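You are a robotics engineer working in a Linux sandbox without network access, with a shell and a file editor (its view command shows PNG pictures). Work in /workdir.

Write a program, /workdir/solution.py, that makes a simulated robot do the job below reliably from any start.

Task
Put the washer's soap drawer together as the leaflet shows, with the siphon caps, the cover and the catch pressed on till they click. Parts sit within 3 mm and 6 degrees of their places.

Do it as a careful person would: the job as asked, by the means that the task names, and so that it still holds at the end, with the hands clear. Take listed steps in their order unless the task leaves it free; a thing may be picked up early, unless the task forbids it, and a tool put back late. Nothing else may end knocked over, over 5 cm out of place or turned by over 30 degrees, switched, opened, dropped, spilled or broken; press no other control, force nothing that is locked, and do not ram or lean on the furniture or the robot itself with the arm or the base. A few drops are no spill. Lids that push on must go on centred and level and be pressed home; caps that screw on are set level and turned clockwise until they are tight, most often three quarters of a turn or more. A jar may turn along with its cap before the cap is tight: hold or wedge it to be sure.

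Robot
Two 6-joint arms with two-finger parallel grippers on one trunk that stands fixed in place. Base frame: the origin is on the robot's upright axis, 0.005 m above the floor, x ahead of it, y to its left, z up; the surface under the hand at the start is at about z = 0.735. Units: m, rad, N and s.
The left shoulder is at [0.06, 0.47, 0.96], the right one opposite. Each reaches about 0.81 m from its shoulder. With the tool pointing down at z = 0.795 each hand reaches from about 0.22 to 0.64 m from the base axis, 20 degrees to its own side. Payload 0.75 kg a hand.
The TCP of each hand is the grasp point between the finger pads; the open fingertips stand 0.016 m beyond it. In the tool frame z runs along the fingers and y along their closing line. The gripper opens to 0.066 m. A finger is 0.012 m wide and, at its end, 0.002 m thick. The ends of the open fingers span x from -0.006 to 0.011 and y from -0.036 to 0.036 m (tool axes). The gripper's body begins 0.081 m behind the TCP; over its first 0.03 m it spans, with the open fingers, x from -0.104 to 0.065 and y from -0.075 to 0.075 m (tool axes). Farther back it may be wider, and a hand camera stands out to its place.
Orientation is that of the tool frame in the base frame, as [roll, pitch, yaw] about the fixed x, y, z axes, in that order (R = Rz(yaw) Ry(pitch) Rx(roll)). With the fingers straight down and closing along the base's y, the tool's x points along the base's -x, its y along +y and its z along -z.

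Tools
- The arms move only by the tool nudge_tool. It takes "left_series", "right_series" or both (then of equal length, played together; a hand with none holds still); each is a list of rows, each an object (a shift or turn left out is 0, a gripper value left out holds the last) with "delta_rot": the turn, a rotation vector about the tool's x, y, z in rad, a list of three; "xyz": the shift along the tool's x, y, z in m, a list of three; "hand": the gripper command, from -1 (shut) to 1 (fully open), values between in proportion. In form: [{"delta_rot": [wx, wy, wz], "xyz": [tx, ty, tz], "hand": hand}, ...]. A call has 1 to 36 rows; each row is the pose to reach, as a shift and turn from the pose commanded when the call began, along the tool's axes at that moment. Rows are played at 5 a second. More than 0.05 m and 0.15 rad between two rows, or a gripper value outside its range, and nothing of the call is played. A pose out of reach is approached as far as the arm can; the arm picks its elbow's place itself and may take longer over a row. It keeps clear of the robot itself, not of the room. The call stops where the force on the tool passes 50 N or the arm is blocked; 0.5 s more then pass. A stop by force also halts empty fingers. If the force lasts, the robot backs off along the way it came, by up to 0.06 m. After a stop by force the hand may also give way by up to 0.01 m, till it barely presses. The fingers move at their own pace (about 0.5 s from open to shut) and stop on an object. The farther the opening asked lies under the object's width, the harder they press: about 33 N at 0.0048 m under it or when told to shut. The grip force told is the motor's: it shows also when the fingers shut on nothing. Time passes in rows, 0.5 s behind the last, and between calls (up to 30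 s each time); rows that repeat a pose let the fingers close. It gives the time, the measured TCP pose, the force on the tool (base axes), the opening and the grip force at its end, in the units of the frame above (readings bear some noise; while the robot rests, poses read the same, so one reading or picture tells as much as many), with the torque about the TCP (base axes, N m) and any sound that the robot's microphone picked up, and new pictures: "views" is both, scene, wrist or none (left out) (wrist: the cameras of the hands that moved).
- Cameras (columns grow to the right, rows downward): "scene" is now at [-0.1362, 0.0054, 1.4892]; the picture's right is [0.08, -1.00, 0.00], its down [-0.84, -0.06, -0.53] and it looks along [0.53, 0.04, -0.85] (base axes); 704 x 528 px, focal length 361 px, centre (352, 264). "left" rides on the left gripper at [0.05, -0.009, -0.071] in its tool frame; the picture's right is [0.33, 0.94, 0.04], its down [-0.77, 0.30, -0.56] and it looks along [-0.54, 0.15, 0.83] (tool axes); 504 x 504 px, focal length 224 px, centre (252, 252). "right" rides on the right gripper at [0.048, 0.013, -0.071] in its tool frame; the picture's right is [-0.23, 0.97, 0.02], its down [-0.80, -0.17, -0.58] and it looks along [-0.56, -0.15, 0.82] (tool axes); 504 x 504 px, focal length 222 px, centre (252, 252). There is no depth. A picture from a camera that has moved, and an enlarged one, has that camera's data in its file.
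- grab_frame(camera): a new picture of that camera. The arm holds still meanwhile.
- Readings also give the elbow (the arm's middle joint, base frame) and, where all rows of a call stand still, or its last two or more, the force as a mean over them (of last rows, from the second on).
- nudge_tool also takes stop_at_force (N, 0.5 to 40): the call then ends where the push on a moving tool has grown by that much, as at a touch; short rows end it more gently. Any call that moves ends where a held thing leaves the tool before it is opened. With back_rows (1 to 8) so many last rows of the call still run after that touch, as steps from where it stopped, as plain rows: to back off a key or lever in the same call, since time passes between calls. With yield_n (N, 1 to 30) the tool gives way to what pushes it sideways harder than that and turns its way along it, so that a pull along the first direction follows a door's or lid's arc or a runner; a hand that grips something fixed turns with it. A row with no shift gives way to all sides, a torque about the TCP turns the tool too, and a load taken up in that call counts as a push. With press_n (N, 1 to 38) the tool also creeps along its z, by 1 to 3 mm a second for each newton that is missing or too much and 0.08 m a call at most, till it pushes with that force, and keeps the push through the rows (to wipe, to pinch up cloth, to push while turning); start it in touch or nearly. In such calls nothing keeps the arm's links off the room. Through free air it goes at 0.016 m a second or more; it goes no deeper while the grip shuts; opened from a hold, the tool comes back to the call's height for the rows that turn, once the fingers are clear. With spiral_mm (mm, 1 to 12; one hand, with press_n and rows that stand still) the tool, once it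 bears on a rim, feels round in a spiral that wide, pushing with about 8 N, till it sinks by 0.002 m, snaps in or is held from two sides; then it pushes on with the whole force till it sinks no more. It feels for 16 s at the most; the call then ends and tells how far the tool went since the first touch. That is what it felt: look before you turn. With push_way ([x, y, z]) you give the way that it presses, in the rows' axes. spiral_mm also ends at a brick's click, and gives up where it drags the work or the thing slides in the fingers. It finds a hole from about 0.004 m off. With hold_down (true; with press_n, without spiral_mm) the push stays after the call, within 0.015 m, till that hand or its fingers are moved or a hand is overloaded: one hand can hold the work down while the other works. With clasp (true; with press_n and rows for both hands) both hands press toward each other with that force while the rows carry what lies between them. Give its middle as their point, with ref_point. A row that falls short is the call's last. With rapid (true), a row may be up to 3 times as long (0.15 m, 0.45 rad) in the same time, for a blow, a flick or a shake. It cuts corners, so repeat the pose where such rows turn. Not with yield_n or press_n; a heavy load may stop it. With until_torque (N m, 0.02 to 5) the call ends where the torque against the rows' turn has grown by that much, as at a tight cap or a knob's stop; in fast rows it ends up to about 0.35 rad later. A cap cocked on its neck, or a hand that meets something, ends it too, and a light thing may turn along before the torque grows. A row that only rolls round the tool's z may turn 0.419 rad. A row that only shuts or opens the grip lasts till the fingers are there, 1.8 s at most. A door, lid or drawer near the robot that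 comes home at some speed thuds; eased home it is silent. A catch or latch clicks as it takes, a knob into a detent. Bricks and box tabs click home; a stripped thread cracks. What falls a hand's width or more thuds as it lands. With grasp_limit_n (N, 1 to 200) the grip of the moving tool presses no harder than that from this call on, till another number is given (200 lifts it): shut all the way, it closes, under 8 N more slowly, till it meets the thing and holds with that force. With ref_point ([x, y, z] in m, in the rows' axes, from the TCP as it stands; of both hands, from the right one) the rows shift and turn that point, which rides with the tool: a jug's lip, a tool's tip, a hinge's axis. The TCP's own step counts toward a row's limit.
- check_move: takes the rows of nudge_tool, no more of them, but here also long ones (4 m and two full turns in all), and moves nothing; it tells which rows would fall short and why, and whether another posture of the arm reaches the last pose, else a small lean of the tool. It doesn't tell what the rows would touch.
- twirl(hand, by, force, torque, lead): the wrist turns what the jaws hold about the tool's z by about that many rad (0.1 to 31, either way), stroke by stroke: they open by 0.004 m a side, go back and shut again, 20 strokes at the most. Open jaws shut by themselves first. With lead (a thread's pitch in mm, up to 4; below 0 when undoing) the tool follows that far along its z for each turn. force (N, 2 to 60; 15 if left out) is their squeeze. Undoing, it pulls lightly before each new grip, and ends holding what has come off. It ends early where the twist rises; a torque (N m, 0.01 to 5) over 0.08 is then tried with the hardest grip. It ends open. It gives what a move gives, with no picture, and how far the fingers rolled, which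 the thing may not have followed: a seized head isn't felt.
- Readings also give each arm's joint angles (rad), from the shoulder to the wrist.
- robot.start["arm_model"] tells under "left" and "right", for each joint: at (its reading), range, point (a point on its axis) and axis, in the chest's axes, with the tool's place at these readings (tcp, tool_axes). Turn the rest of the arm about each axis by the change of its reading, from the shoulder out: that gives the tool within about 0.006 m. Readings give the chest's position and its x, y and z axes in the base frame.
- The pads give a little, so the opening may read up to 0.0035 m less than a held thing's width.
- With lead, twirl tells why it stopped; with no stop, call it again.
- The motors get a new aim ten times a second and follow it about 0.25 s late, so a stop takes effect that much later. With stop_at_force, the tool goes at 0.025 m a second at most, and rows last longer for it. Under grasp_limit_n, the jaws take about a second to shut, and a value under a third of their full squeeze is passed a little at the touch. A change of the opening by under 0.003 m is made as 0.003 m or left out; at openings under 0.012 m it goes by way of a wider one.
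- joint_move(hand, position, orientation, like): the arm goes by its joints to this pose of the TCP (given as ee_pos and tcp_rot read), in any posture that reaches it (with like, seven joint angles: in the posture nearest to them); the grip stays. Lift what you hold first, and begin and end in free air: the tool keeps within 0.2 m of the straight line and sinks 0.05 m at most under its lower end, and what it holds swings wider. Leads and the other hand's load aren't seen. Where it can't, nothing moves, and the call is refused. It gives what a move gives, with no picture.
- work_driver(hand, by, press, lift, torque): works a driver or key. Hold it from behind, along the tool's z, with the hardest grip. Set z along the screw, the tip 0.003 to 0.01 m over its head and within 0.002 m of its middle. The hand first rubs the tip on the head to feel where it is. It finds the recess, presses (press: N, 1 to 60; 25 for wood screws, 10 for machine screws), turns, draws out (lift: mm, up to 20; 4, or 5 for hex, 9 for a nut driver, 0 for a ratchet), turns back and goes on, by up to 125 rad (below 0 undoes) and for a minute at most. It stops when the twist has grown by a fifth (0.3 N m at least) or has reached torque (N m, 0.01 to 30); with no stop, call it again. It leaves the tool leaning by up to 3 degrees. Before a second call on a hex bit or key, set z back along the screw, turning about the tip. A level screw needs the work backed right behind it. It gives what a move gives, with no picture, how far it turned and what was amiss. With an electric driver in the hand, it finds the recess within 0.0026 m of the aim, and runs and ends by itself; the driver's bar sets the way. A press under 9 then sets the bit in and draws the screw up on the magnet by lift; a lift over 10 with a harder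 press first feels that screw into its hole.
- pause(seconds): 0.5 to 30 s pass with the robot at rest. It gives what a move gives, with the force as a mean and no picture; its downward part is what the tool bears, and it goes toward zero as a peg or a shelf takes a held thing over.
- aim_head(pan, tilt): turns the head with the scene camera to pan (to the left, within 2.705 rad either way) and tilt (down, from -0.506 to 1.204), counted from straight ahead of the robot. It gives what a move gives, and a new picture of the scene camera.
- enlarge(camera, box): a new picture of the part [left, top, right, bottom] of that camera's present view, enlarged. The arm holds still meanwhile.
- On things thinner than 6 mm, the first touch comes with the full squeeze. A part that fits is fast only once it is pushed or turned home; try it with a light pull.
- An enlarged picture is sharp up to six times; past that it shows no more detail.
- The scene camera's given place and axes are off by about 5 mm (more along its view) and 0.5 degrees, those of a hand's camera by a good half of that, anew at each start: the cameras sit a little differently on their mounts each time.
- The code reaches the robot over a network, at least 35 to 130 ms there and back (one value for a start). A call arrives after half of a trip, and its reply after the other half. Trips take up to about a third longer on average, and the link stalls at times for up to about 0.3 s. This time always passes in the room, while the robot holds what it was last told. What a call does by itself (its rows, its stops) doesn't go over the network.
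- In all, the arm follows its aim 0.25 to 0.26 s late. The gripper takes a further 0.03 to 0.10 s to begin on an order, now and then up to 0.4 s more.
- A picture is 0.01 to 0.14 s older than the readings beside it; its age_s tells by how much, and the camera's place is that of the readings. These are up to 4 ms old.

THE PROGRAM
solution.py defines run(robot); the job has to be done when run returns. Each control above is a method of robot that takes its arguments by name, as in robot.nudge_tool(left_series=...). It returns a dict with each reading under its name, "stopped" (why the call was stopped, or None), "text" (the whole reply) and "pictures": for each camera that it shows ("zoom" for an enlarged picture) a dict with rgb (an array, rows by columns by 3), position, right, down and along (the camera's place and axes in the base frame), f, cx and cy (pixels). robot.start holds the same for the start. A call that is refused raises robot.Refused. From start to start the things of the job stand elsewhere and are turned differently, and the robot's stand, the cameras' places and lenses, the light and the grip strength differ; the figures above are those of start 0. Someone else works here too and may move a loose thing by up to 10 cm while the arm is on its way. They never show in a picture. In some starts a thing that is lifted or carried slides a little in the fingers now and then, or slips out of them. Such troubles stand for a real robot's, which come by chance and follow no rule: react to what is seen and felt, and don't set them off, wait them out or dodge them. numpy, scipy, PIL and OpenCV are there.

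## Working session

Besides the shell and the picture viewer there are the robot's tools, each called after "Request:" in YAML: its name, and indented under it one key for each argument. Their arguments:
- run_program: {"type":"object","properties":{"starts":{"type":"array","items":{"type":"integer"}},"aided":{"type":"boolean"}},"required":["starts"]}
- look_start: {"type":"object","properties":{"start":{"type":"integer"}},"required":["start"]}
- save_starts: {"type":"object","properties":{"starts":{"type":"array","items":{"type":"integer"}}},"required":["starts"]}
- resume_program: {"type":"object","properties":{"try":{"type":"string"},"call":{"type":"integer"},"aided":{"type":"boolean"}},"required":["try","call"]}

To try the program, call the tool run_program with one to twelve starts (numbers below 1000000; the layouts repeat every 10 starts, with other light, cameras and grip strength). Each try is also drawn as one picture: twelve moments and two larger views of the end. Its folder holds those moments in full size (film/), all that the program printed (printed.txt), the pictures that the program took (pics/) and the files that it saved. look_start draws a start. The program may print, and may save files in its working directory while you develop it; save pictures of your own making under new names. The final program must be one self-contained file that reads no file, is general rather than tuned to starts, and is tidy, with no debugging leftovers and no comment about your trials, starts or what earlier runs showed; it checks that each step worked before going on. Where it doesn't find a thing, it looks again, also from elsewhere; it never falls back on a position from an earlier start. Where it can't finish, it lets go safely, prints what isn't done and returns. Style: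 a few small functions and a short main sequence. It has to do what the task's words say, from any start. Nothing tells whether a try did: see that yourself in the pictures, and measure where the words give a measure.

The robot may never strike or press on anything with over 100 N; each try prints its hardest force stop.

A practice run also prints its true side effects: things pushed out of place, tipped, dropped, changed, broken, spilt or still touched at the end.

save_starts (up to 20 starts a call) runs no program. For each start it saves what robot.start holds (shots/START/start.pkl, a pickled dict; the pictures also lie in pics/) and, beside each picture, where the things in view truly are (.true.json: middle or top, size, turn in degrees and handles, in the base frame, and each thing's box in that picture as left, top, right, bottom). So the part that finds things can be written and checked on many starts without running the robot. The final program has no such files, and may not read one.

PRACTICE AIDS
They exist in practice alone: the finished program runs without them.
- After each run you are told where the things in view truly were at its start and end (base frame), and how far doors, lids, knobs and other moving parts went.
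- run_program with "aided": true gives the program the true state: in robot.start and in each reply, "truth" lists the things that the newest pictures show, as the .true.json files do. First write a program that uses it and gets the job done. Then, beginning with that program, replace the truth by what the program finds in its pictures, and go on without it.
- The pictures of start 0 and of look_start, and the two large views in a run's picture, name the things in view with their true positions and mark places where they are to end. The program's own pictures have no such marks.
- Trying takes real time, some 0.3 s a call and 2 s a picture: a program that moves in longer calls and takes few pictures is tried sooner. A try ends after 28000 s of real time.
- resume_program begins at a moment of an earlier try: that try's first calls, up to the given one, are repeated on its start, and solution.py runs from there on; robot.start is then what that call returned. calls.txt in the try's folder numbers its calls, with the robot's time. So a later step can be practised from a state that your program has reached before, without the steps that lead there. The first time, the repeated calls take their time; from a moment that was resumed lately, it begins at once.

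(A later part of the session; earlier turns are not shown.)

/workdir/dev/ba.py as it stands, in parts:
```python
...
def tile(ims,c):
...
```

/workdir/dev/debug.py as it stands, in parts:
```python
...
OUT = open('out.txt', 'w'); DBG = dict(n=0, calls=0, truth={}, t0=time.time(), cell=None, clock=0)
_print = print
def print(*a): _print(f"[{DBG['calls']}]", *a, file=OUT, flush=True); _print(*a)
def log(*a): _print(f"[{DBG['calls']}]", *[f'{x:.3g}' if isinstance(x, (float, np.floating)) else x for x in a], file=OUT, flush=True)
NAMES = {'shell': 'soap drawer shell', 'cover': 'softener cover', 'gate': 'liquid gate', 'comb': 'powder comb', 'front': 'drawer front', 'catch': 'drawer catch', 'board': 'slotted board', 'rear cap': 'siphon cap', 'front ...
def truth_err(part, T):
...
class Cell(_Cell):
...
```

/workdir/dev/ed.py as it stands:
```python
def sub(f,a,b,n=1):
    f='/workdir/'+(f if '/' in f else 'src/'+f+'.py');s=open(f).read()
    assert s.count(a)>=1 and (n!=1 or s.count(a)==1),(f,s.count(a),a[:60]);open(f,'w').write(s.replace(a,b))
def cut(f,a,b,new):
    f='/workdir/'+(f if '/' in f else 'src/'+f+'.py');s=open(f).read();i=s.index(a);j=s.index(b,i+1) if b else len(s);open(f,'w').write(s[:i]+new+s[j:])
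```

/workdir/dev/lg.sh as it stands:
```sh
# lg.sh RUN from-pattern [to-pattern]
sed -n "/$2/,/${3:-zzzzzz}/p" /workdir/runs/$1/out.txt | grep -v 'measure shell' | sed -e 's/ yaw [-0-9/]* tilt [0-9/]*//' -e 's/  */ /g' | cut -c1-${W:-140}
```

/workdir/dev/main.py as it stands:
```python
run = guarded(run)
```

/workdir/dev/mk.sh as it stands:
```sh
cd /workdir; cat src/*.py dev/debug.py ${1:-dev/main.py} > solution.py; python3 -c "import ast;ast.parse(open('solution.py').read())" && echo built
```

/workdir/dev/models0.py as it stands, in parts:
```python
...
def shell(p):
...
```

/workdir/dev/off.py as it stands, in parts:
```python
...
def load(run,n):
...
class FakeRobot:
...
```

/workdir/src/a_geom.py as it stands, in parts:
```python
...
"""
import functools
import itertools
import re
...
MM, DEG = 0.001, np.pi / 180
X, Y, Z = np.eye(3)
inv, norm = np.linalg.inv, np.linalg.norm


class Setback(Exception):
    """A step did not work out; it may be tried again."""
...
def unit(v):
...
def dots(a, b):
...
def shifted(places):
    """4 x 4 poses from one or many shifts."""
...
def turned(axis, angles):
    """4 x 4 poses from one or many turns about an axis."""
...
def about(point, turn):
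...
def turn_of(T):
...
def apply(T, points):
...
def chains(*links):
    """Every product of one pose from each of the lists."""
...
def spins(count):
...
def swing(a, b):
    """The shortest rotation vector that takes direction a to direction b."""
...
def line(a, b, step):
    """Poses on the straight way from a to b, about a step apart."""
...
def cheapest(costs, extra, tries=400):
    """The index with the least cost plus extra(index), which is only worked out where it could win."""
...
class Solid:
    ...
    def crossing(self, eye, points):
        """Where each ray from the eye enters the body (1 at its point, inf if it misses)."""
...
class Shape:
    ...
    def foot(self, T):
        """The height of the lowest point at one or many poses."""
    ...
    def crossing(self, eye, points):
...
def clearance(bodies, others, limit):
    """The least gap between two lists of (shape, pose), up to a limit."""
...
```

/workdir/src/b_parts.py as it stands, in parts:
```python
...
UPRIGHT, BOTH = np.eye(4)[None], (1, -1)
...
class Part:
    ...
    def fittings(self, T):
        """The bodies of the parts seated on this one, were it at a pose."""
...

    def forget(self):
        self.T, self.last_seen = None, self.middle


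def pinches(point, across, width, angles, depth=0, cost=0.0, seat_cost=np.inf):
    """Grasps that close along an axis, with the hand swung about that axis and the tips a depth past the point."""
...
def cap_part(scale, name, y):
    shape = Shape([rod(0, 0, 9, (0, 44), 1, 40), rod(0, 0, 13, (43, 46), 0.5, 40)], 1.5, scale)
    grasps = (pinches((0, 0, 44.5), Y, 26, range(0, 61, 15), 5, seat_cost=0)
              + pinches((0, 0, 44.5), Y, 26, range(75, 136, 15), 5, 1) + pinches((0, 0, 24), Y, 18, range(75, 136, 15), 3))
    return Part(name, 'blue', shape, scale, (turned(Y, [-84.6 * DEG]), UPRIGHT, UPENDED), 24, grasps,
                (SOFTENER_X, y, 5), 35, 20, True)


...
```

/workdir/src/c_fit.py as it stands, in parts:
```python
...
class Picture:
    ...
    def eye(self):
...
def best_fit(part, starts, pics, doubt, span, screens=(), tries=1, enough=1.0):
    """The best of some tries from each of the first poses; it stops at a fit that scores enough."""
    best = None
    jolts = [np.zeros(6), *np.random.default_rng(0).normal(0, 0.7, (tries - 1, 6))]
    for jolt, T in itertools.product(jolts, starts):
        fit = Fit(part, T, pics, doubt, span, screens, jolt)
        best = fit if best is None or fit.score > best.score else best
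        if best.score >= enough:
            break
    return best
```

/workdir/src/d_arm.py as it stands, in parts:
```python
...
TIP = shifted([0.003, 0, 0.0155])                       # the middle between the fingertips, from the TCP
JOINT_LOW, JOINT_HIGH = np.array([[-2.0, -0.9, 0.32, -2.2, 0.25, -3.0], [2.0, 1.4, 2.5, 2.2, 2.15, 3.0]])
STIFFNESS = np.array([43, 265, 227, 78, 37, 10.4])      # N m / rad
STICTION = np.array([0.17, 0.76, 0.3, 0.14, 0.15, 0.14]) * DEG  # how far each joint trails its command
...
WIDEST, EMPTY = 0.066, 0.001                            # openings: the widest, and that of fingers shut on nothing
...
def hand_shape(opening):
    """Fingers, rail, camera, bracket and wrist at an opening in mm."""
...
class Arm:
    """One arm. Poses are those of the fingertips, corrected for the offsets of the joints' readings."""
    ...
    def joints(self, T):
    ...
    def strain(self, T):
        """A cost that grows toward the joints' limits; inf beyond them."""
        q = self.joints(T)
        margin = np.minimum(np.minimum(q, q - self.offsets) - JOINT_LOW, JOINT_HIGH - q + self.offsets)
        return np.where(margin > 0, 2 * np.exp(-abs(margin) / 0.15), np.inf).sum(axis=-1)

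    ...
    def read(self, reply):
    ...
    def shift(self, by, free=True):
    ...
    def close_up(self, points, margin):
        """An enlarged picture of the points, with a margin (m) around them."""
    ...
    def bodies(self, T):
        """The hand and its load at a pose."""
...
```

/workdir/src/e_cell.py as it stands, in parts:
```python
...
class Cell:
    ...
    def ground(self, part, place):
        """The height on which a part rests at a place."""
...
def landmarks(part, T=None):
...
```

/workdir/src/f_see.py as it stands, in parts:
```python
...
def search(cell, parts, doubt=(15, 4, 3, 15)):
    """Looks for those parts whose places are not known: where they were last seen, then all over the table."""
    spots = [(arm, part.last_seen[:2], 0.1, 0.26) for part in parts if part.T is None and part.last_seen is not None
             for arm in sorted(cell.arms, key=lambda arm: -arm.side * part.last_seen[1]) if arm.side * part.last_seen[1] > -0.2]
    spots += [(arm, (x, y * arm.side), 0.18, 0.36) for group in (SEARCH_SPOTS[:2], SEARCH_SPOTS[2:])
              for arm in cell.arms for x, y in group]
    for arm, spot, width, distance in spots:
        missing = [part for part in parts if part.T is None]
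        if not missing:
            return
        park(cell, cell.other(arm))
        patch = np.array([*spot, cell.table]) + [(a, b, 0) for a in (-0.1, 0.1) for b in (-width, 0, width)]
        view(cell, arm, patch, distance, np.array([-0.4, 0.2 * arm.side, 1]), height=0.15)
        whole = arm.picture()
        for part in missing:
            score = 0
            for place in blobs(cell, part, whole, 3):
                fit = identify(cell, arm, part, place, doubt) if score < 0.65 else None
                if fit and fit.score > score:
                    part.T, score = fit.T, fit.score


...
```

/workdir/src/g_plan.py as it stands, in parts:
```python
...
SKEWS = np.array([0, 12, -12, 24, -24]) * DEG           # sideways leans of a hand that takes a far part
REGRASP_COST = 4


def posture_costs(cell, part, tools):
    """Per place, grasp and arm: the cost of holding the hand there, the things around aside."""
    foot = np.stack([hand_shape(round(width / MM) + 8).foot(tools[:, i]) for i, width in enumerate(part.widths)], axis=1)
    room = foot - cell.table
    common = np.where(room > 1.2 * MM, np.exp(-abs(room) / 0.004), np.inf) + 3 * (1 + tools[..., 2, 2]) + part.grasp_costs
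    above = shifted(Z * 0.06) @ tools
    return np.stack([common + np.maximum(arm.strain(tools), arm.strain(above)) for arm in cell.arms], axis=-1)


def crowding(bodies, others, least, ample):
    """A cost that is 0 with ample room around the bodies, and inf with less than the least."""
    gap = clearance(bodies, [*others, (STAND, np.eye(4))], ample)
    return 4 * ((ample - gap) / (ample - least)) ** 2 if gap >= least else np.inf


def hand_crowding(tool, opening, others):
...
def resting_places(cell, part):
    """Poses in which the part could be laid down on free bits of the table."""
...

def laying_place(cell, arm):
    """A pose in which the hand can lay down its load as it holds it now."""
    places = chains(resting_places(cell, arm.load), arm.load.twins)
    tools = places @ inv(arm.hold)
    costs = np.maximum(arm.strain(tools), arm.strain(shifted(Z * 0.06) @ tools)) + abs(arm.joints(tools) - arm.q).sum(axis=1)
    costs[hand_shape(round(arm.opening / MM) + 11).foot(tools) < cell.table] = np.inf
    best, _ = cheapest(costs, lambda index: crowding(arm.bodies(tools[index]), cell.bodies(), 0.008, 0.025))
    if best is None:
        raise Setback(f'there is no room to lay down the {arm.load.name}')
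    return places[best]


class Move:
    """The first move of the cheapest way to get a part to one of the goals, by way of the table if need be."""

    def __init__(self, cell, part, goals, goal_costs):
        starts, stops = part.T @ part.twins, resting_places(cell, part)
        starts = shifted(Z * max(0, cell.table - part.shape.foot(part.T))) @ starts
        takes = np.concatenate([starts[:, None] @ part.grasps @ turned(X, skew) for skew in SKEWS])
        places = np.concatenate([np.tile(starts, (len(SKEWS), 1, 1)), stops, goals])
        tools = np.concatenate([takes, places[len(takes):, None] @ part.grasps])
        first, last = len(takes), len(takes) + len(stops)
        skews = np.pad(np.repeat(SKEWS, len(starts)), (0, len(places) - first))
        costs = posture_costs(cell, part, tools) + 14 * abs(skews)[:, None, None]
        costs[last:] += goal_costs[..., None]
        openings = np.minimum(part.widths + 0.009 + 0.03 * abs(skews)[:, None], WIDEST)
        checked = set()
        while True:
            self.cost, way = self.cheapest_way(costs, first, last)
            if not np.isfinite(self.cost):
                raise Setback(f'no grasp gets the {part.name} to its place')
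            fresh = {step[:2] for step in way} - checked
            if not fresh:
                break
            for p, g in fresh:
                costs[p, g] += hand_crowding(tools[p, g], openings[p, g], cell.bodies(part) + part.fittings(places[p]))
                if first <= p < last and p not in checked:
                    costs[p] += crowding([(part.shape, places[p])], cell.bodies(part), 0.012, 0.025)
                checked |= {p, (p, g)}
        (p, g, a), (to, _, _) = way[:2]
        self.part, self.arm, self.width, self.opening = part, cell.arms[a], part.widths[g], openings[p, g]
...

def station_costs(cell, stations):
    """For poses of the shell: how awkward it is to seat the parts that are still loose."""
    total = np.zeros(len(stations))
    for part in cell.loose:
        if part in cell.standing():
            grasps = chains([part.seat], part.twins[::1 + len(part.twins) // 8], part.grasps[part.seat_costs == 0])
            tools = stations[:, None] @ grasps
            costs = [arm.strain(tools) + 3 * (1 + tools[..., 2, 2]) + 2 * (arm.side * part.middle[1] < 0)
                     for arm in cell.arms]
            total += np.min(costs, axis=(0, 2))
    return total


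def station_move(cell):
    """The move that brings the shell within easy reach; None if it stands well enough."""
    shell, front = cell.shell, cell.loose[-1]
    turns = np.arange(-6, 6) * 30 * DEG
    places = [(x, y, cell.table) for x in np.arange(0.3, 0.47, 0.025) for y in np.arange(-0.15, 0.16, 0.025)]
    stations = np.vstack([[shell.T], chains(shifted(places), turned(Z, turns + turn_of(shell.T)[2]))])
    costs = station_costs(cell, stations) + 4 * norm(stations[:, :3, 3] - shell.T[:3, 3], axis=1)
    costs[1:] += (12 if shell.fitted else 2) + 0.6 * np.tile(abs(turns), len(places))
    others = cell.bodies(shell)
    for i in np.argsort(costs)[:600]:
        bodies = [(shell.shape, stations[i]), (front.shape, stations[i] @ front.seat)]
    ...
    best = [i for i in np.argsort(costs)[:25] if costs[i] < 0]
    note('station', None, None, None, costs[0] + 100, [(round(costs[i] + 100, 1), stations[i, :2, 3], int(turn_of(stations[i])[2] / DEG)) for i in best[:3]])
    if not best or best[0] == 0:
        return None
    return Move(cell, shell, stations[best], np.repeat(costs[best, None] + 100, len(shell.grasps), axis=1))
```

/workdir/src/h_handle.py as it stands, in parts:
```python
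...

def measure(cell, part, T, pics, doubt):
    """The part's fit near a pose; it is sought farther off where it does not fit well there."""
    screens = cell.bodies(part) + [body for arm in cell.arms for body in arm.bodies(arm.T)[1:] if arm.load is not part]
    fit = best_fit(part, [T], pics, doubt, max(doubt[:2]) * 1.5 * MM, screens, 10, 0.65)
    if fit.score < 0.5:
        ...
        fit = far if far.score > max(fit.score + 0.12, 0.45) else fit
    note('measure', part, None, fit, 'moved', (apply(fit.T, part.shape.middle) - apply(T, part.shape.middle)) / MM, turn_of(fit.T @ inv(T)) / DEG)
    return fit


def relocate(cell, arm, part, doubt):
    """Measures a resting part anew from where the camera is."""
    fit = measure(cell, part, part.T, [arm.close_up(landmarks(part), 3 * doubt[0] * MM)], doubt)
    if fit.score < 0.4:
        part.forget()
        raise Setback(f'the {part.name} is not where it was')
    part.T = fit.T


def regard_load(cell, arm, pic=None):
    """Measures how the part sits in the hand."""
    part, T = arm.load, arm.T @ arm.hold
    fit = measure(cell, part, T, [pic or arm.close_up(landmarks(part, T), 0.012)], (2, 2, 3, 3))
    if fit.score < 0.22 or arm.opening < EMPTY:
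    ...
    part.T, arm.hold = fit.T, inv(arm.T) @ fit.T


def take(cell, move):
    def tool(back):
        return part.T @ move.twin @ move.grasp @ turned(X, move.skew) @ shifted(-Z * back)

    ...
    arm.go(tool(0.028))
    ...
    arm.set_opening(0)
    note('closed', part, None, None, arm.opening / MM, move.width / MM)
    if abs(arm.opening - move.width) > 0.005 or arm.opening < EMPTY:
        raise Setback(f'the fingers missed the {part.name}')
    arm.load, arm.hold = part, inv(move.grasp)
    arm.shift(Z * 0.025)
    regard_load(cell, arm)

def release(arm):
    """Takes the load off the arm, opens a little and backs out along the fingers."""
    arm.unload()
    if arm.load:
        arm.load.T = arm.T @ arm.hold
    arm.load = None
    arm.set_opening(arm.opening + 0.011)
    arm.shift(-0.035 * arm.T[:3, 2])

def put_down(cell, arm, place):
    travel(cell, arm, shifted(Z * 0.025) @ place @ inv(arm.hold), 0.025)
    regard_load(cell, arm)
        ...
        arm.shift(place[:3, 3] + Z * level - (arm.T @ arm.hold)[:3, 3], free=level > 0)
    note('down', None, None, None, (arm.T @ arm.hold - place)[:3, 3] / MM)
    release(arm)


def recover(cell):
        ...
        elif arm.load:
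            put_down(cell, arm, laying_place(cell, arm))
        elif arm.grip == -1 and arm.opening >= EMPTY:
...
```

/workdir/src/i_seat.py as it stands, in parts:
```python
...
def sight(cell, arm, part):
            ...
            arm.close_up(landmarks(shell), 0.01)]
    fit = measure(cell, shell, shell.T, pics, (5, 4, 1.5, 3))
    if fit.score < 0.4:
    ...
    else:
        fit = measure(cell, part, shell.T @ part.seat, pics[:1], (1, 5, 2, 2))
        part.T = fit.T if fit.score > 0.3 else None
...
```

View /tmp/s.png

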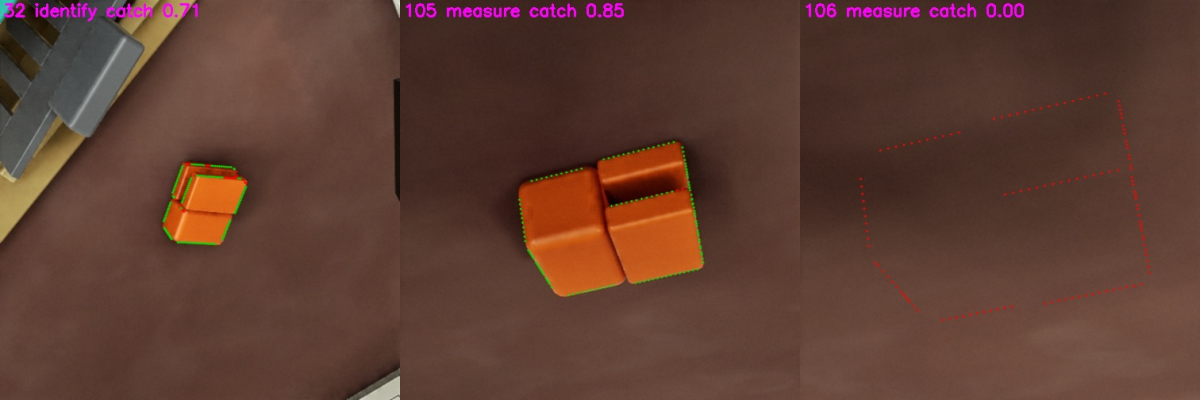

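```bash
cd /workdir && python3 - <<'E'
exec(open('dev/ed.py').read())
cut('g_plan',"SKEWS =","def crowding",'''REGRASP_COST = 4
# a part is taken in a grasp (in its frame) that squeezing may turn into a square one, and goes to a place
Move = collections.namedtuple('Move', 'part arm grasp square opening place final')


def posture_costs(cell, tools, opening):
    """Per tool pose and arm: the cost of holding the hand there, the things around aside."""
    room = hand_shape(round(opening / MM)).foot(tools) - cell.table
    common = np.where(room > 1.2 * MM, np.exp(-abs(room) / 0.004), np.inf) + 3 * (1 + tools[..., 2, 2])
    above = shifted(Z * 0.05) @ tools
    return np.stack([common + np.maximum(arm.strain(tools), arm.strain(above)) for arm in cell.arms], axis=-1)


''')
sub('a_geom',"import functools\n","import collections\nimport functools\n")
cut('g_plan',"def laying_place","def station_costs",'''def laying_place(cell, arm):
    """A pose in which the hand can lay down its load as it holds it now."""
    places = chains(resting_places(cell, arm.load), arm.load.twins)
    tools = places @ inv(arm.hold)
    costs = posture_costs(cell, shifted(Z * 3 * MM) @ tools, arm.opening)[:, cell.arms.index(arm)]
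    costs += 0.5 * abs(arm.joints(tools) - arm.q).sum(axis=1)
    best, _ = cheapest(costs, lambda index: crowding(arm.bodies(tools[index]), cell.bodies(), 0.008, 0.04))
    if best is None:
        raise Setback(f'there is no room to lay down the {arm.load.name}')
    return places[best]


def cheapest_way(costs, first, last):
    """The cost and the (place, grasp, arm) steps of the best way from a start, over stops, to a goal."""
    onward, held = [np.r_[np.full(last, np.inf), np.zeros(len(costs) - last)]], []
    for _ in range(4):
        held.append((costs + onward[-1][:, None, None]).min(axis=0))
        onward.append(onward[0].copy())
        onward[-1][first:last] = REGRASP_COST + (costs[first:last] + held[-1]).min(axis=(1, 2))
    totals = (costs[:first] + held[-1]).min(axis=(1, 2))
    way, p = [], totals.argmin()
    while held and p < last:
        g, a = np.unravel_index((costs[p] + held.pop()).argmin(), costs.shape[1:])
        to = (costs[:, g, a] + onward[len(held)]).argmin()
        way, p = way + [(p, g, a), (to, g, a)], to
    return totals.min(), way


def plan(cell, part, goals, goal_costs):
    """The first move of the cheapest way to one of the goals, by way of the table if need be; None if there is none."""
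    starts, stops = part.T @ part.twins, resting_places(cell, part)
    places, first, last = np.concatenate([starts, stops, goals]), len(starts), len(starts) + len(stops)
    openings, checked = part.widths + 0.009, set()
    costs = np.stack([posture_costs(cell, places @ grasp, opening) + cost
                      for grasp, opening, cost in zip(part.grasps, openings, part.grasp_costs)], axis=1)
    costs[last:] += goal_costs[..., None]
    while True:
        total, way = cheapest_way(costs, first, last)
        if not np.isfinite(total):
            return None
        fresh = {step[:2] for step in way} - checked
        if not fresh:
            (p, g, a), (to, _, _) = way[:2]
            grasp = part.twins[p] @ part.grasps[g]
            note('plan', part, None, None, cell.arms[a].name, total, len(checked), [(int(g), int(a), round(float(costs[p, g, a]), 1), int(np.arccos(-(places[p] @ part.grasps[g])[2, 2].clip(-1, 1)) / DEG), places[p, :2, 3].round(2).tolist()) for p, g, a in way])
            return Move(part, cell.arms[a], grasp, grasp, openings[g], places[to] @ inv(part.twins[p]), to >= last)
        for p, g in fresh:
            costs[p, g] += hand_crowding(places[p] @ part.grasps[g], openings[g], cell.bodies(part) + part.fittings(places[p]))
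            if first <= p < last and p not in checked:
                costs[p] += crowding([(part.shape, places[p])], cell.bodies(part), 0.012, 0.025)
            checked |= {p, (p, g)}


def fetching_move(cell, part):
    """Takes a part that is hard to get at in a grasp that is askew, to lay it down within easier reach."""
    def drawbacks(index):
        tool, opening = tools[index // 2], openings[index // 2]
        if clearance([(hand_shape(round(opening / MM)), tool)], [part.body], MM) < MM:
            return np.inf
        return hand_crowding(tool, opening, cell.bodies(part) + part.fittings(part.T))

    kinds = DICE.integers(len(part.grasps), size=40000)
    squares = DICE.choice(part.twins, len(kinds)) @ part.grasps[kinds]
    skew, lean, twist = DICE.uniform(-1, 1, (3, len(kinds))) * np.array([[28], [8], [32]]) * DEG
    tools = part.T @ squares @ turned(Y, lean) @ turned(X, skew) @ turned(Z, twist)
    askew = np.hypot(skew, twist)
    openings = np.minimum(part.widths[kinds] / np.cos(askew) + 0.009 + 0.014 * askew, WIDEST)
    lifts = np.maximum(0, cell.table + 0.0022 + abs(tools[:, 2, 1]) * openings / 2 + abs(tools[:, 2, 0]) * 0.005 - tools[:, 2, 3])
    tools[:, 2, 3] += lifts
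    costs = np.where((lifts < 0.003) & (askew < 36 * DEG), 14 * askew + 500 * lifts + part.grasp_costs[kinds], np.inf)
    best, total = cheapest((posture_costs(cell, tools, 0) + costs[:, None]).ravel(), drawbacks, 1500)
    if best is None:
        raise Setback(f'no hand gets at the {part.name}')
    i, a = divmod(best, 2)
    note('fetch', part, None, None, cell.arms[a].name, total, kinds[i], skew[i] / DEG, twist[i] / DEG, lifts[i] / MM)
    return Move(part, cell.arms[a], inv(part.T) @ tools[i], squares[i] @ turned(Y, lean[i]), openings[i], None, False)


def seating_move(cell, part):
    goals = cell.shell.T @ shifted(Z * (part.entry - part.travel)) @ part.seat @ part.twins
    return plan(cell, part, goals, np.tile(part.seat_costs, (len(goals), 1))) or fetching_move(cell, part)


''')
sub('g_plan',"    return Move(cell, shell, stations","    return plan(cell, shell, stations")
sub('a_geom',"inv, norm = np.linalg.inv, np.linalg.norm\n","inv, norm = np.linalg.inv, np.linalg.norm\nDICE = np.random.default_rng(0)\n")
sub('c_fit',"np.random.default_rng(0).normal","DICE.normal")
sub('b_parts',"""+ pinches((0, 0, 24), Y, 18, range(75, 136, 15), 3))""","""+ pinches((0, 0, 24), Y, 18, range(75, 136, 15), 3)
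              + pinches((0, 0, 23), Z, 46, [0], 3, 3))""")
sub('b_parts',"    def forget(self):",'''    def settle(self, T, table):
        """Takes a measured pose as the part's, levelled where it is close to one of the ways to rest."""
        ups = chains(self.rests, spins(360) if len(self.twins) > 2 else self.twins)[:, 2, :3] @ T[:3, :3].T
        turn = swing(ups[ups[:, 2].argmax()], Z)
        if norm(turn) * self.shape.reach < 2.5 * MM:
            T = about(apply(T, self.shape.middle), turn) @ T
        self.T = shifted(Z * max(0, table - self.shape.foot(T))) @ T

    def forget(self):''')
sub('f_see',"                    part.T, score = fit.T, fit.score\n","                    score = fit.score\n                    part.settle(fit.T, cell.table)\n")
sub('h_handle',"def measure(cell, part, T, pics, doubt):\n    \"\"\"The part's fit near a pose;","def measure(cell, part, poses, pics, doubt):\n    \"\"\"The part's fit near one of the poses;")
sub('h_handle',"best_fit(part, [T], pics","best_fit(part, poses, pics",2)
sub('h_handle',"apply(T, part.shape.middle)) / MM, turn_of(fit.T @ inv(T))","apply(poses[0], part.shape.middle)) / MM, turn_of(fit.T @ inv(poses[0]))")
sub('h_handle',"measure(cell, part, part.T, [arm","measure(cell, part, [part.T], [arm")
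sub('h_handle',"def regard_load(cell, arm, pic=None):","def regard_load(cell, arm, pic=None, other_holds=()):")
sub('h_handle',"    fit = measure(cell, part, T, [pic or arm.close_up(landmarks(part, T), 0.012)], (2, 2, 3, 3))","    pic = pic or arm.close_up(landmarks(part, T), 0.012)\n    fit = measure(cell, part, [T, *(arm.T @ hold for hold in other_holds)], [pic], (2, 2, 3, 3))")
sub('h_handle',"part.T @ move.twin @ move.grasp @ turned(X, move.skew) @ shifted","part.T @ move.grasp @ shifted")
sub('h_handle',"arm.opening / MM, move.width / MM)","arm.opening / MM, move.opening / MM)")
sub('h_handle',"    if abs(arm.opening - move.width) > 0.005 or arm.opening < EMPTY:","    if not max(EMPTY, move.opening - (0.014 if move.final else 0.028)) < arm.opening < move.opening - 0.004:")
sub('h_handle',"""    arm.load, arm.hold = part, inv(move.grasp)
    arm.shift(Z * 0.025)
    regard_load(cell, arm)""","""    arm.load, arm.hold = part, inv(move.grasp)
    arm.shift(Z * 0.025)
    regard_load(cell, arm, other_holds=inv(line(move.grasp, move.square, 0.03)))""")
sub('h_handle',"def put_down(cell, arm, place):\n","def put_down(cell, arm, place=None):\n    place = laying_place(cell, arm) if place is None else place\n")
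sub('h_handle',"put_down(cell, arm, laying_place(cell, arm))","put_down(cell, arm)")
sub('h_handle',"""    note('down', None, None, None, (arm.T @ arm.hold - place)[:3, 3] / MM)
    release(arm)""","""    note('down', None, None, None, (arm.T @ arm.hold - place)[:3, 3] / MM)
    arm.load.settle(arm.T @ arm.hold, cell.table)
    release(arm)""")
sub('h_handle',"    if arm.load:\n        arm.load.T = arm.T @ arm.hold\n    arm.load = None\n","    arm.load = None\n")
sub('i_seat',"measure(cell, shell, shell.T, pics","measure(cell, shell, [shell.T], pics")
sub('i_seat',"measure(cell, part, shell.T @ part.seat, pics","measure(cell, part, [shell.T @ part.seat], pics")
E
cat > dev/plantest.py <<'E'
exec(open('/workdir/dev/off.py').read())
import json,time,re
NAMES = {'soap drawer shell':'shell','softener cover':'cover','liquid gate':'gate','powder comb':'comb','drawer front':'front','drawer catch':'catch','slotted board':'board'}
def layout(s):
    th=[]
    for f in glob.glob(f'/workdir/shots/{s}/pics/*.true.json')+glob.glob(f'/workdir/shots/{(s+10)%20}/pics/*.true.json'):
        d=json.load(open(f))
        for x in (d if isinstance(d,list) else d['things']):
            same=[t for t in th if t['name']==x['name']]
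            if not same or (x['name']=='siphon cap' and len(same)<2 and norm(np.subtract(same[0]['centre'],x['centre']))>.03): th.append(x)
    return th
rng=np.random.default_rng(int(sys.argv[2])); move_by=float(sys.argv[1])
LOG=[]
def note(w,p,a,b,*m): LOG.append((w,m))
for s in range(10):
    th=layout(s); cell=Cell(FakeRobot(s)); P={p.name:p for p in cell.things}; caps=['rear cap','front cap']
    for x in sorted(th,key=lambda x:x['name']!='slotted board'):
        n=NAMES.get(x['name']) or (caps.pop(0) if x['name']=='siphon cap' else None)
        if not n: continue
        p=P[n]; c=np.array(x['centre']); yaw=x['yaw']*DEG if n not in('rear cap','front cap','catch') else rng.uniform(0,6.28)
        p.T=shifted([*c[:2],cell.ground(p,c) if n!='shell' else cell.table])@turned(Z,yaw)@p.rests[0]
    t=time.time(); m=station_move(cell); out=[f'{s}: st {time.time()-t:.0f}s']
    if m: cell.shell.T=m.place; out.append('F' if m.final else 'stop')
    for p in cell.loose:
        if p.T is None: out.append(p.name+' ?'); continue
        for _ in range(50 if move_by else 0):
            T=shifted(unit(np.r_[rng.normal(size=2),0])*move_by)@p.T; T[2,3]+=cell.table-p.shape.foot(T)
            if clearance([(p.shape,T)],cell.bodies(p),.01)>.005 and min(norm((T[:3,3]-a.shoulder)[:2]) for a in cell.arms)<.75: p.T=T; break
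        t=time.time(); k=''; d=min(norm((p.middle-a.shoulder)[:2]) for a in cell.arms)
        try:
            for _ in range(6):
                m=seating_move(cell,p); k+=f'{LOG[-1][0][0]}{LOG[-1][1][1]:.0f} '
                if m.final: break
                if m.place is None:
                    m.arm.load,m.arm.hold=p,inv(m.grasp); m.arm.opening=m.opening-.01; m.arm.reading=m.arm.joints(p.T@m.grasp)
                    try: p.T=laying_place(cell,m.arm)
                    finally: m.arm.load=None
                else: p.T=m.place
        except Setback as e: k+=f'FAIL({e} d={d:.2f} gap={clearance([p.body],cell.bodies(p),.05)/MM:.0f})'
        cell.shell.fitted.append(p); out.append(f'{p.name[:6]} {k}{time.time()-t:.0f}s')
    print(' | '.join(out),flush=True)
E
(python3 dev/plantest.py 0 1 > /tmp/a.txt 2>&1 &  python3 dev/plantest.py 0.07 2 > /tmp/b.txt 2>&1; wait); cat /tmp/a.txt /tmp/b.txt
```

```text
0: st 1s | F | rear c p7 p2 0s | front  p4 0s | cover p0 0s | comb p4 0s | gate p1 0s | catch p16 p2 1s | front p0 0s
1: st 1s | F | rear c p3 0s | front  p8 p2 0s | cover p1 0s | comb p1 0s | gate p0 0s | catch p12 p7 p0 1s | front p1 0s
2: st 1s | F | rear c p3 0s | front  p5 0s | cover p0 0s | comb p0 0s | gate p0 0s | catch p15 p3 1s | front f6 p2 0s
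3: st 1s | F | rear c p4 0s | front  p3 0s | cover p2 0s | comb p1 0s | gate p2 0s | catch p14 p6 p2 1s | front p0 0s
4: st 1s | F | rear c p11 p2 0s | front  p7 p2 0s | cover p0 0s | comb p1 0s | gate p0 0s | catch p14 p7 p0 1s | front p1 0s
5: st 1s | F | rear c p7 p2 0s | front  p2 0s | cover p2 0s | comb p0 0s | gate p0 0s | catch p14 p7 p0 1s | front p1 0s
6: st 1s | F | rear c p3 0s | front  p4 0s | cover p0 0s | comb p0 0s | gate p0 0s | catch p13 p3 1s | front FAIL(no hand gets at the front d=0.64 gap=50)1s
7: st 1s | F | rear c p3 0s | front  f8 p7 p2 1s | cover p0 0s | comb p0 0s | gate p0 0s | catch p15 p7 p1 1s | front p6 p2 0s
8: st 1s | F | rear c p8 0s | front  p7 p2 0s | cover p1 0s | comb p0 0s | gate p0 0s | catch p12 p7 p0 1s | front p2 0s
9: st 1s | F | rear c p8 0s | front  p3 0s | cover p2 0s | comb p0 0s | gate p0 0s | catch ? | front p2 0s
0: st 1s | F | rear c p2 0s | front  FAIL(no hand gets at the front cap d=0.75 gap=50)0s | cover p0 0s | comb p4 0s | gate p0 0s | catch f4 p0 1s | front p1 0s
1: st 1s | F | rear c p7 p2 0s | front  p3 0s | cover p1 0s | comb p0 0s | gate p0 0s | catch p8 p0 0s | front p5 0s
2: st 1s | F | rear c p7 p2 0s | front  p7 p2 0s | cover p1 0s | comb p0 0s | gate p0 0s | catch p14 p3 1s | front p8 p2 0s
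3: st 1s | F | rear c FAIL(no hand gets at the rear cap d=0.75 gap=50)0s | front  p3 0s | cover p3 0s | comb p1 0s | gate p3 0s | catch p11 p2 1s | front p0 0s
4: st 1s | F | rear c p3 0s | front  p10 p3 0s | cover p0 0s | comb p2 0s | gate p0 0s | catch p13 p7 p0 1s | front p4 0s
5: st 1s | F | rear c p2 0s | front  p7 0s | cover p3 0s | comb p0 0s | gate p1 0s | catch p17 p8 p0 1s | front p1 0s
6: st 1s | F | rear c p3 0s | front  p3 0s | cover p0 0s | comb p0 0s | gate p0 0s | catch p12 p7 p0 1s | front p3 0s
7: st 1s | F | rear c p7 p2 0s | front  FAIL(no hand gets at the front cap d=0.72 gap=50)0s | cover p0 0s | comb p1 0s | gate p1 0s | catch p8 p1 1s | front p6 p2 0s
8: st 1s | F | rear c p8 p2 0s | front  p2 0s | cover p0 0s | comb p2 0s | gate p0 0s | catch p7 p0 0s | front p3 0s
9: st 1s | F | rear c p7 p2 0s | front  p4 0s | cover p1 0s | comb p2 0s | gate p0 0s | catch ? | front p2 0s
```

```bash
cd /workdir && sed -i 's/np.array(\[\[28\], \[8\], \[32\]\])/np.array([[32], [8], [40]])/; s/(askew < 36 \* DEG)/(askew < 48 * DEG)/' src/g_plan.py && python3 - <<'E'
import sys; sys.argv=['',0,1]
exec(open('dev/plantest.py').read().split("for s in range(10)")[0])
print([x for x in layout(6) if x['name']=='drawer front'])
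x=[x for x in layout(6) if x['name']=='drawer front'][0]
cell=Cell(FakeRobot(6)); p=cell.loose[-1]; p.T=shifted([*x['centre'][:2],cell.table])@turned(Z,x['yaw']*DEG)@p.rests[0]
for g in (6,7):
  for sk in (-25,-15,15,25):
    T=p.T@p.grasps[g]@turned(X,sk*DEG); o=.018/np.cos(sk*DEG)+.009+.014*abs(sk*DEG)
    print(g,sk,posture_costs(cell,T,0),cell.arms[1].joints(T),clearance([(hand_shape(round(o/MM)),T)],[p.body],.01)/MM)
E
```

```text
[{'name': 'drawer front', 'centre': [0.665, 0.26, 0.772], 'size': [0.193, 0.025, 0.079], 'yaw': 77.0, 'tilt': 0, 'foot_top_z': [0.732, 0.811], 'box': [339, 158, 368, 219]}]
6 -25 [inf inf] [-0.32  1.45  0.14 -0.04  1.99 -1.67] 3.176208638728708
6 -15 [inf inf] [-0.32  1.43  0.14 -0.03  1.83 -1.67] 3.4606881150628617
6 15 [ inf 2.56] [-0.34  1.26  0.45  0.03  1.17 -1.69] -0.4353249080613908
6 25 [ inf 0.66] [-0.35  1.09  0.83  0.07  0.79 -1.73] -0.6011008410237856
7 -25 [ inf 0.67] [-0.36  1.1   0.82  0.08  0.79  1.4 ] -0.6011008410237856
7 -15 [ inf 2.76] [-0.35  1.27  0.43  0.03  1.18  1.44] -0.4353249080613908
7 15 [inf inf] [-0.33  1.43  0.14 -0.03  1.83  1.46] 3.460688115062858
7 25 [inf inf] [-0.32  1.45  0.14 -0.04  1.99  1.46] 3.176208638728708
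```

```bash
cd /workdir && python3 - <<'E'
exec(open('dev/ed.py').read())
cut('g_plan',"def fetching_move","def seating_move",'''def encloses(part, grasp, width, opening):
    """Whether the open hand is clear of the part and both pads would close on its full width."""
    def meets(side, back):
        pad, flank = apply(grasp, [(0, side * opening / 2, -back), (0, side * 0.42 * width, -back)])
        return part.shape.crossing(pad, flank[None])[0] < 1

    return (all(meets(side, 2.5 * MM) or meets(side, 5 * MM) for side in BOTH)
            and clearance([(hand_shape(round(opening / MM)), grasp)], [(part.shape, np.eye(4))], MM) >= MM)


def fetching_move(cell, part, count=40000):
    """Takes a part that is hard to get at in a grasp that is askew, to lay it down within easier reach."""
    def drawbacks(index):
        i = index // 2
        if not encloses(part, inv(part.T) @ tools[i], part.widths[kinds[i]], openings[i]):
            return np.inf
        return hand_crowding(tools[i], openings[i], cell.bodies(part) + part.fittings(part.T))

    kinds, lifts = DICE.integers(len(part.grasps), size=count), DICE.uniform(0, 0.005, count)
    skew, lean, twist = DICE.uniform(-1, 1, (3, count)) * np.array([[32], [8], [40]]) * DEG
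    squares = DICE.choice(part.twins, count) @ part.grasps[kinds] @ turned(Y, lean)
    tools = shifted(np.outer(lifts, Z)) @ part.T @ squares @ turned(X, skew) @ turned(Z, twist)
    askew = np.hypot(skew, twist)
    openings = np.minimum(part.widths[kinds] / np.cos(askew) + 0.009 + 0.014 * askew, WIDEST)
    costs = posture_costs(cell, tools, 0) + (14 * askew + 300 * lifts + part.grasp_costs[kinds])[:, None]
    costs[tools[:, 2, 3] - abs(tools[:, 2, 1]) * openings / 2 - abs(tools[:, 2, 0]) * 0.005 < cell.table + 1.5 * MM] = np.inf
    best, total = cheapest(costs.ravel(), drawbacks, 3000)
    if best is None:
        raise Setback(f'no hand gets at the {part.name}')
    i, a = divmod(best, 2)
    note('fetch', part, None, None, cell.arms[a].name, total, kinds[i], skew[i] / DEG, twist[i] / DEG, lifts[i] / MM)
    return Move(part, cell.arms[a], inv(part.T) @ tools[i], squares[i], openings[i], None, False)


''')
E
(python3 dev/plantest.py 0 3 > /tmp/a.txt 2>&1 &  python3 dev/plantest.py 0.07 2 > /tmp/b.txt 2>&1; wait); cat /tmp/a.txt /tmp/b.txt | tr '|' '\n' | grep ' f[0-9]\|FAIL\|rror'; sh dev/mk.sh
```

```text
 front  f3 p3 1s 
 front f6 p2 0s
 front f6 p3 1s
 front  f9 p2 1s 
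 front  FAIL(no hand gets at the front cap d=0.75 gap=50)0s 
 catch f4 p0 1s 
 rear c FAIL(no hand gets at the rear cap d=0.75 gap=50)0s 
 front  f14 p7 p2 1s 
built
```

Request:
run_program:
  starts: [0]
  aided: true

```text
start 0: the program ran to its end; ended at 594 s after 328 calls; force stops 0; side effects: none; picture: runs/021_start0/film.png
truly, at the start (base frame, m): soap drawer shell middle [0.507, 0.119, 0.765], turned 96.0 degrees; liquid gate middle [0.471, -0.077, 0.779], turned 112.0 degrees; powder comb middle [0.505, -0.063, 0.779], turned 121.0 degrees; drawer front middle [0.575, 0.392, 0.774], turned -178.0 degrees; siphon cap middle [0.614, -0.292, 0.746], turned -49.0 degrees; siphon cap middle [0.71, -0.248, 0.746], turned -24.0 degrees; softener cover middle [0.507, 0.27, 0.748], turned -92.0 degrees; drawer catch middle [0.611, -0.035, 0.741], turned 48.0 degrees; slotted board middle [0.511, -0.102, 0.748], turned -68.0 degrees
truly, at the end (base frame, m): soap drawer shell middle [0.325, -0.006, 0.765], turned 156.0 degrees; liquid gate middle [0.335, -0.063, 0.773], turned -24.0 degrees; powder comb middle [0.367, 0.008, 0.773], turned 156.0 degrees; drawer front middle [0.575, 0.392, 0.774], turned -178.0 degrees; softener cover middle [0.291, 0.011, 0.798], turned 156.0 degrees; drawer catch middle [0.687, -0.023, 0.741], turned 48.0 degrees
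Setback: the catch is not where it was.
Setback: no hand gets at the catch.
Setback: no hand gets at the catch.
Setback: no hand gets at the catch.
Setback: no hand gets at the catch.
Setback: no hand gets at the catch.
Setback: no hand gets at the catch.
Setback: no hand gets at the catch.
Setback: no hand gets at the catch.
Setback: no hand gets at the catch.
Setback: no hand gets at the catch.
Setback: no hand gets at the catch.
Setback: no hand gets at the catch.
Setback: no hand gets at the catch.
Not done: catch, front.
```

```bash
cd /workdir && sh dev/lg.sh 021_start0 '[nh] catch' | sed 's/ moved.*//'; tail -n 3 runs/021_start0/out.txt
```

```text
[316] plan catch right 16.1 20 [(127, 0, 7.4, 44, [0.6, -0.02]), (127, 0, 2.3, 45, [0.37, -0.35]), (18, 0, 1.3, 45, [0.37, -0.35]), (18, 0, 
[319] #97 measure catch 0.00/135 err[-53 -5 0]
[319] Setback: the catch is not where it was.
[325] #98 identify catch 0.65/163 err[2 6 0] 0.935
[326] #99 identify catch 0.26/165 err[ 8 2 -8] 0.764
[327] station 0.539 [(np.float64(0.5), array([ 0.33, -0. ]), 156), (np.float64(12.3), array([0.33, 0.02]), 156), (np.float64(12.4), array([0
[327] Setback: no hand gets at the catch.
[327] station 0.539 [(np.float64(0.5), array([ 0.33, -0. ]), 156), (np.float64(12.3), array([0.33, 0.02]), 156), (np.float64(12.4), array([0
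[327] Setback: no hand gets at the catch.
[327] station 0.539 [(np.float64(0.5), array([ 0.33, -0. ]), 156), (np.float64(12.3), array([0.33, 0.02]), 156), (np.float64(12.4), array([0
[327] Setback: no hand gets at the catch.
[327] station 0.539 [(np.float64(0.5), array([ 0.33, -0. ]), 156), (np.float64(12.3), array([0.33, 0.02]), 156), (np.float64(12.4), array([0
[327] Setback: no hand gets at the catch.
[327] station 0.539 [(np.float64(0.5), array([ 0.33, -0. ]), 156), (np.float64(12.3), array([0.33, 0.02]), 156), (np.float64(12.4), array([0
[327] Setback: no hand gets at the catch.
[327] station 0.539 [(np.float64(0.5), array([ 0.33, -0. ]), 156), (np.float64(12.3), array([0.33, 0.02]), 156), (np.float64(12.4), array([0
[327] Setback: no hand gets at the catch.
[327] station 0.539 [(np.float64(0.5), array([ 0.33, -0. ]), 156), (np.float64(12.3), array([0.33, 0.02]), 156), (np.float64(12.4), array([0
[327] Setback: no hand gets at the catch.
[327] station 0.539 [(np.float64(0.5), array([ 0.33, -0. ]), 156), (np.float64(12.3), array([0.33, 0.02]), 156), (np.float64(12.4), array([0
[327] Setback: no hand gets at the catch.
[327] station 0.539 [(np.float64(0.5), array([ 0.33, -0. ]), 156), (np.float64(12.3), array([0.33, 0.02]), 156), (np.float64(12.4), array([0
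[327] Setback: no hand gets at the catch.
[327] station 0.539 [(np.float64(0.5), array([ 0.33, -0. ]), 156), (np.float64(12.3), array([0.33, 0.02]), 156), (np.float64(12.4), array([0
[327] Setback: no hand gets at the catch.
[327] station 0.539 [(np.float64(0.5), array([ 0.33, -0. ]), 156), (np.float64(12.3), array([0.33, 0.02]), 156), (np.float64(12.4), array([0
[327] Setback: no hand gets at the catch.
[327] station 0.539 [(np.float64(0.5), array([ 0.33, -0. ]), 156), (np.float64(12.3), array([0.33, 0.02]), 156), (np.float64(12.4), array([0
[327] Setback: no hand gets at the catch.
[327] station 0.539 [(np.float64(0.5), array([ 0.33, -0. ]), 156), (np.float64(12.3), array([0.33, 0.02]), 156), (np.float64(12.4), array([0
[327] Setback: no hand gets at the catch.
[328] Not done: catch, front.
[328] end real 401 cpu 52 clock 593.7
[327] Setback: no hand gets at the catch.
[328] Not done: catch, front.
[328] end real 401 cpu 52 clock 593.7
```

```bash
cd /workdir && python3 - <<'E'
exec(open('dev/ed.py').read())
cut('g_plan',"    kinds, lifts = ","    best, total = cheapest(costs.ravel()","""    kinds = DICE.integers(len(part.grasps), size=count)
    skew, lean, twist = DICE.uniform(-1, 1, (3, count)) * np.array([[32], [8], [46]]) * DEG
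    skew *= DICE.integers(2, size=count)
    slides = DICE.uniform(-0.009, 0.009, (count, 3)) * [1, 0, 1]
    squares = DICE.choice(part.twins, count) @ part.grasps[kinds] @ turned(Y, lean) @ shifted(slides)
    tools = part.T @ squares @ turned(X, skew)
    tools[:, :3, :3] = (turned(Z, twist) @ tools)[:, :3, :3]
    askew = np.arccos(np.minimum(dots(tools[:, :, 1], (part.T @ squares)[:, :, 1]), 1))
    openings = np.minimum(part.widths[kinds] / np.cos(askew) + 0.009 + 0.014 * askew, WIDEST)
    costs = posture_costs(cell, tools, 0) + (14 * askew + 400 * norm(slides, axis=1) + part.grasp_costs[kinds])[:, None]
    costs[tools[:, 2, 3] - abs(tools[:, 2, 1]) * openings / 2 - abs(tools[:, 2, 0]) * 0.005 < cell.table + 1.5 * MM] = np.inf
""")
sub('g_plan',"count=40000","count=100000"); sub('g_plan',"lifts[i] / MM","slides[i] / MM")
sub('d_arm',"[-2.0, -0.9, 0.32, -2.2, 0.25, -3.0], [2.0, 1.4, 2.5, 2.2, 2.15, 3.0]])\n","[-2.0, -0.9, 0.1, -2.2, 0.25, -3.0], [2.0, 1.4, 2.5, 2.2, 2.15, 3.0]])\nLIMIT_COSTS = np.array([2, 2, 9, 2, 2, 2])\n")
sub('d_arm',"2 * np.exp(-abs(margin) / 0.15)","LIMIT_COSTS * np.exp(-abs(margin) / 0.15)")
exec(open('dev/off.py').read())
r=FakeRobot(0); a=Arm(r,'right',-1); m=r.start['arm_model']['right']
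js=m['joints'] if 'joints' in m else m
print(type(js), a.reading)
k=0
for j in (js if isinstance(js,list) else js.values()):
    if isinstance(j,dict): print(j['at'],j['range'])
E
```

```text
<class 'dict'> [ 0.89  0.4   1.27 -0.    1.49  0.89]
```

```bash
cd /workdir && python3 - <<'E'
exec(open('dev/off.py').read())
import time
r=FakeRobot(0); m=r.start['arm_model']['right']
print({k:v for k,v in m.items() if k in('at','range')})
cell=Cell(r); P={p.name:p for p in cell.things}
def note(w,p,a,b,*m): print(f'{m[1]:.0f}',end='')
for n in ('catch','rear cap','cover','gate','front'):
  for d in (.72,.75,.765,.775,.785):
    print(n,d,end=': '); t=time.time()
    for yaw in (0,22,45,67,90):
        p=P[n]; p.T=shifted([.06+d*.8,-.47+d*.6,cell.table])@turned(Z,(yaw+37)*DEG)@p.rests[0]
        try: fetching_move(cell,p)
        except Setback: print('--',end='')
        print(' ',end=''); p.T=None
    print(f'{(time.time()-t)/5:.1f}s')
E
```

```text
{'at': [0.89186, 0.20351, 0.0, 1.46363, -0.00035, 1.48999, 0.88628], 'range': [[-3.05433, 3.05433], [-1.81514, 1.22173], [0.0, 0.0], [0.03491, 3.10669], [-3.05433, 3.05433], [-1.8326, 2.19911], [-3.05433, 3.05433]]}
catch 0.72: 6 6 11 7 5 0.3s
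catch 0.75: -- -- -- -- -- 0.3s
catch 0.765: -- -- -- -- -- 0.3s
catch 0.775: -- -- -- -- -- 0.3s
catch 0.785: -- -- -- -- -- 0.3s
rear cap 0.72: 5 4 6 6 6 0.3s
rear cap 0.75: 7 7 -- -- -- 0.3s
rear cap 0.765: -- -- -- -- -- 0.3s
rear cap 0.775: -- -- -- -- -- 0.3s
rear cap 0.785: -- -- -- -- -- 0.3s
cover 0.72: 18 14 9 4 4 0.4s
cover 0.75: -- -- -- -- -- 0.3s
cover 0.765: -- -- -- -- -- 0.3s
cover 0.775: -- -- -- -- -- 0.3s
cover 0.785: -- -- -- -- -- 0.3s
gate 0.72: 4 3 7 6 5 0.3s
gate 0.75: 5 7 12 7 7 0.3s
gate 0.765: 11 12 -- 18 9 0.3s
gate 0.775: -- -- -- -- -- 0.3s
gate 0.785: -- -- -- -- -- 0.3s
front 0.72: 3 3 7 13 11 0.3s
front 0.75: 5 7 12 18 23 0.3s
front 0.765: 8 11 -- -- -- 0.3s
front 0.775: -- -- -- -- -- 0.3s
front 0.785: -- -- -- -- -- 0.3s
```

```bash
cd /workdir && python3 - <<'E'
exec(open('dev/ed.py').read())
sub('d_arm',"[-2.0, -0.9, 0.1, -2.2, 0.25, -3.0], [2.0, 1.4, 2.5,","[-2.0, -0.9, 0.22, -2.2, 0.25, -3.0], [2.0, 1.41, 2.5,"); sub('d_arm',"[2, 2, 9, 2, 2, 2]","[2, 2, 4, 2, 2, 2]")
sub('g_plan',"        raise Setback(f'no hand gets at the","        part.forget()\n        raise Setback(f'no hand gets at the")
sub('g_plan',"[(round(costs[i] + 100, 1), stations[i, :2, 3], int(turn_of(stations[i])[2] / DEG)) for i in best[:3]]","[(round(float(costs[i]) + 100, 1), stations[i, :2, 3].round(2).tolist(), int(turn_of(stations[i])[2] / DEG)) for i in best[:1]]")
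sub('dev/debug.py',"def print(*a): _print(f\"[{DBG['calls']}]\", *a, file=OUT, flush=True); _print(*a)","def print(*a):\n    _print(f\"[{DBG['calls']}]\", *a, file=OUT, flush=True)\n    if a not in DBG.setdefault('said', []): _print(*a); DBG['said'].append(a)")
E
sh dev/mk.sh
```

```text
built
```

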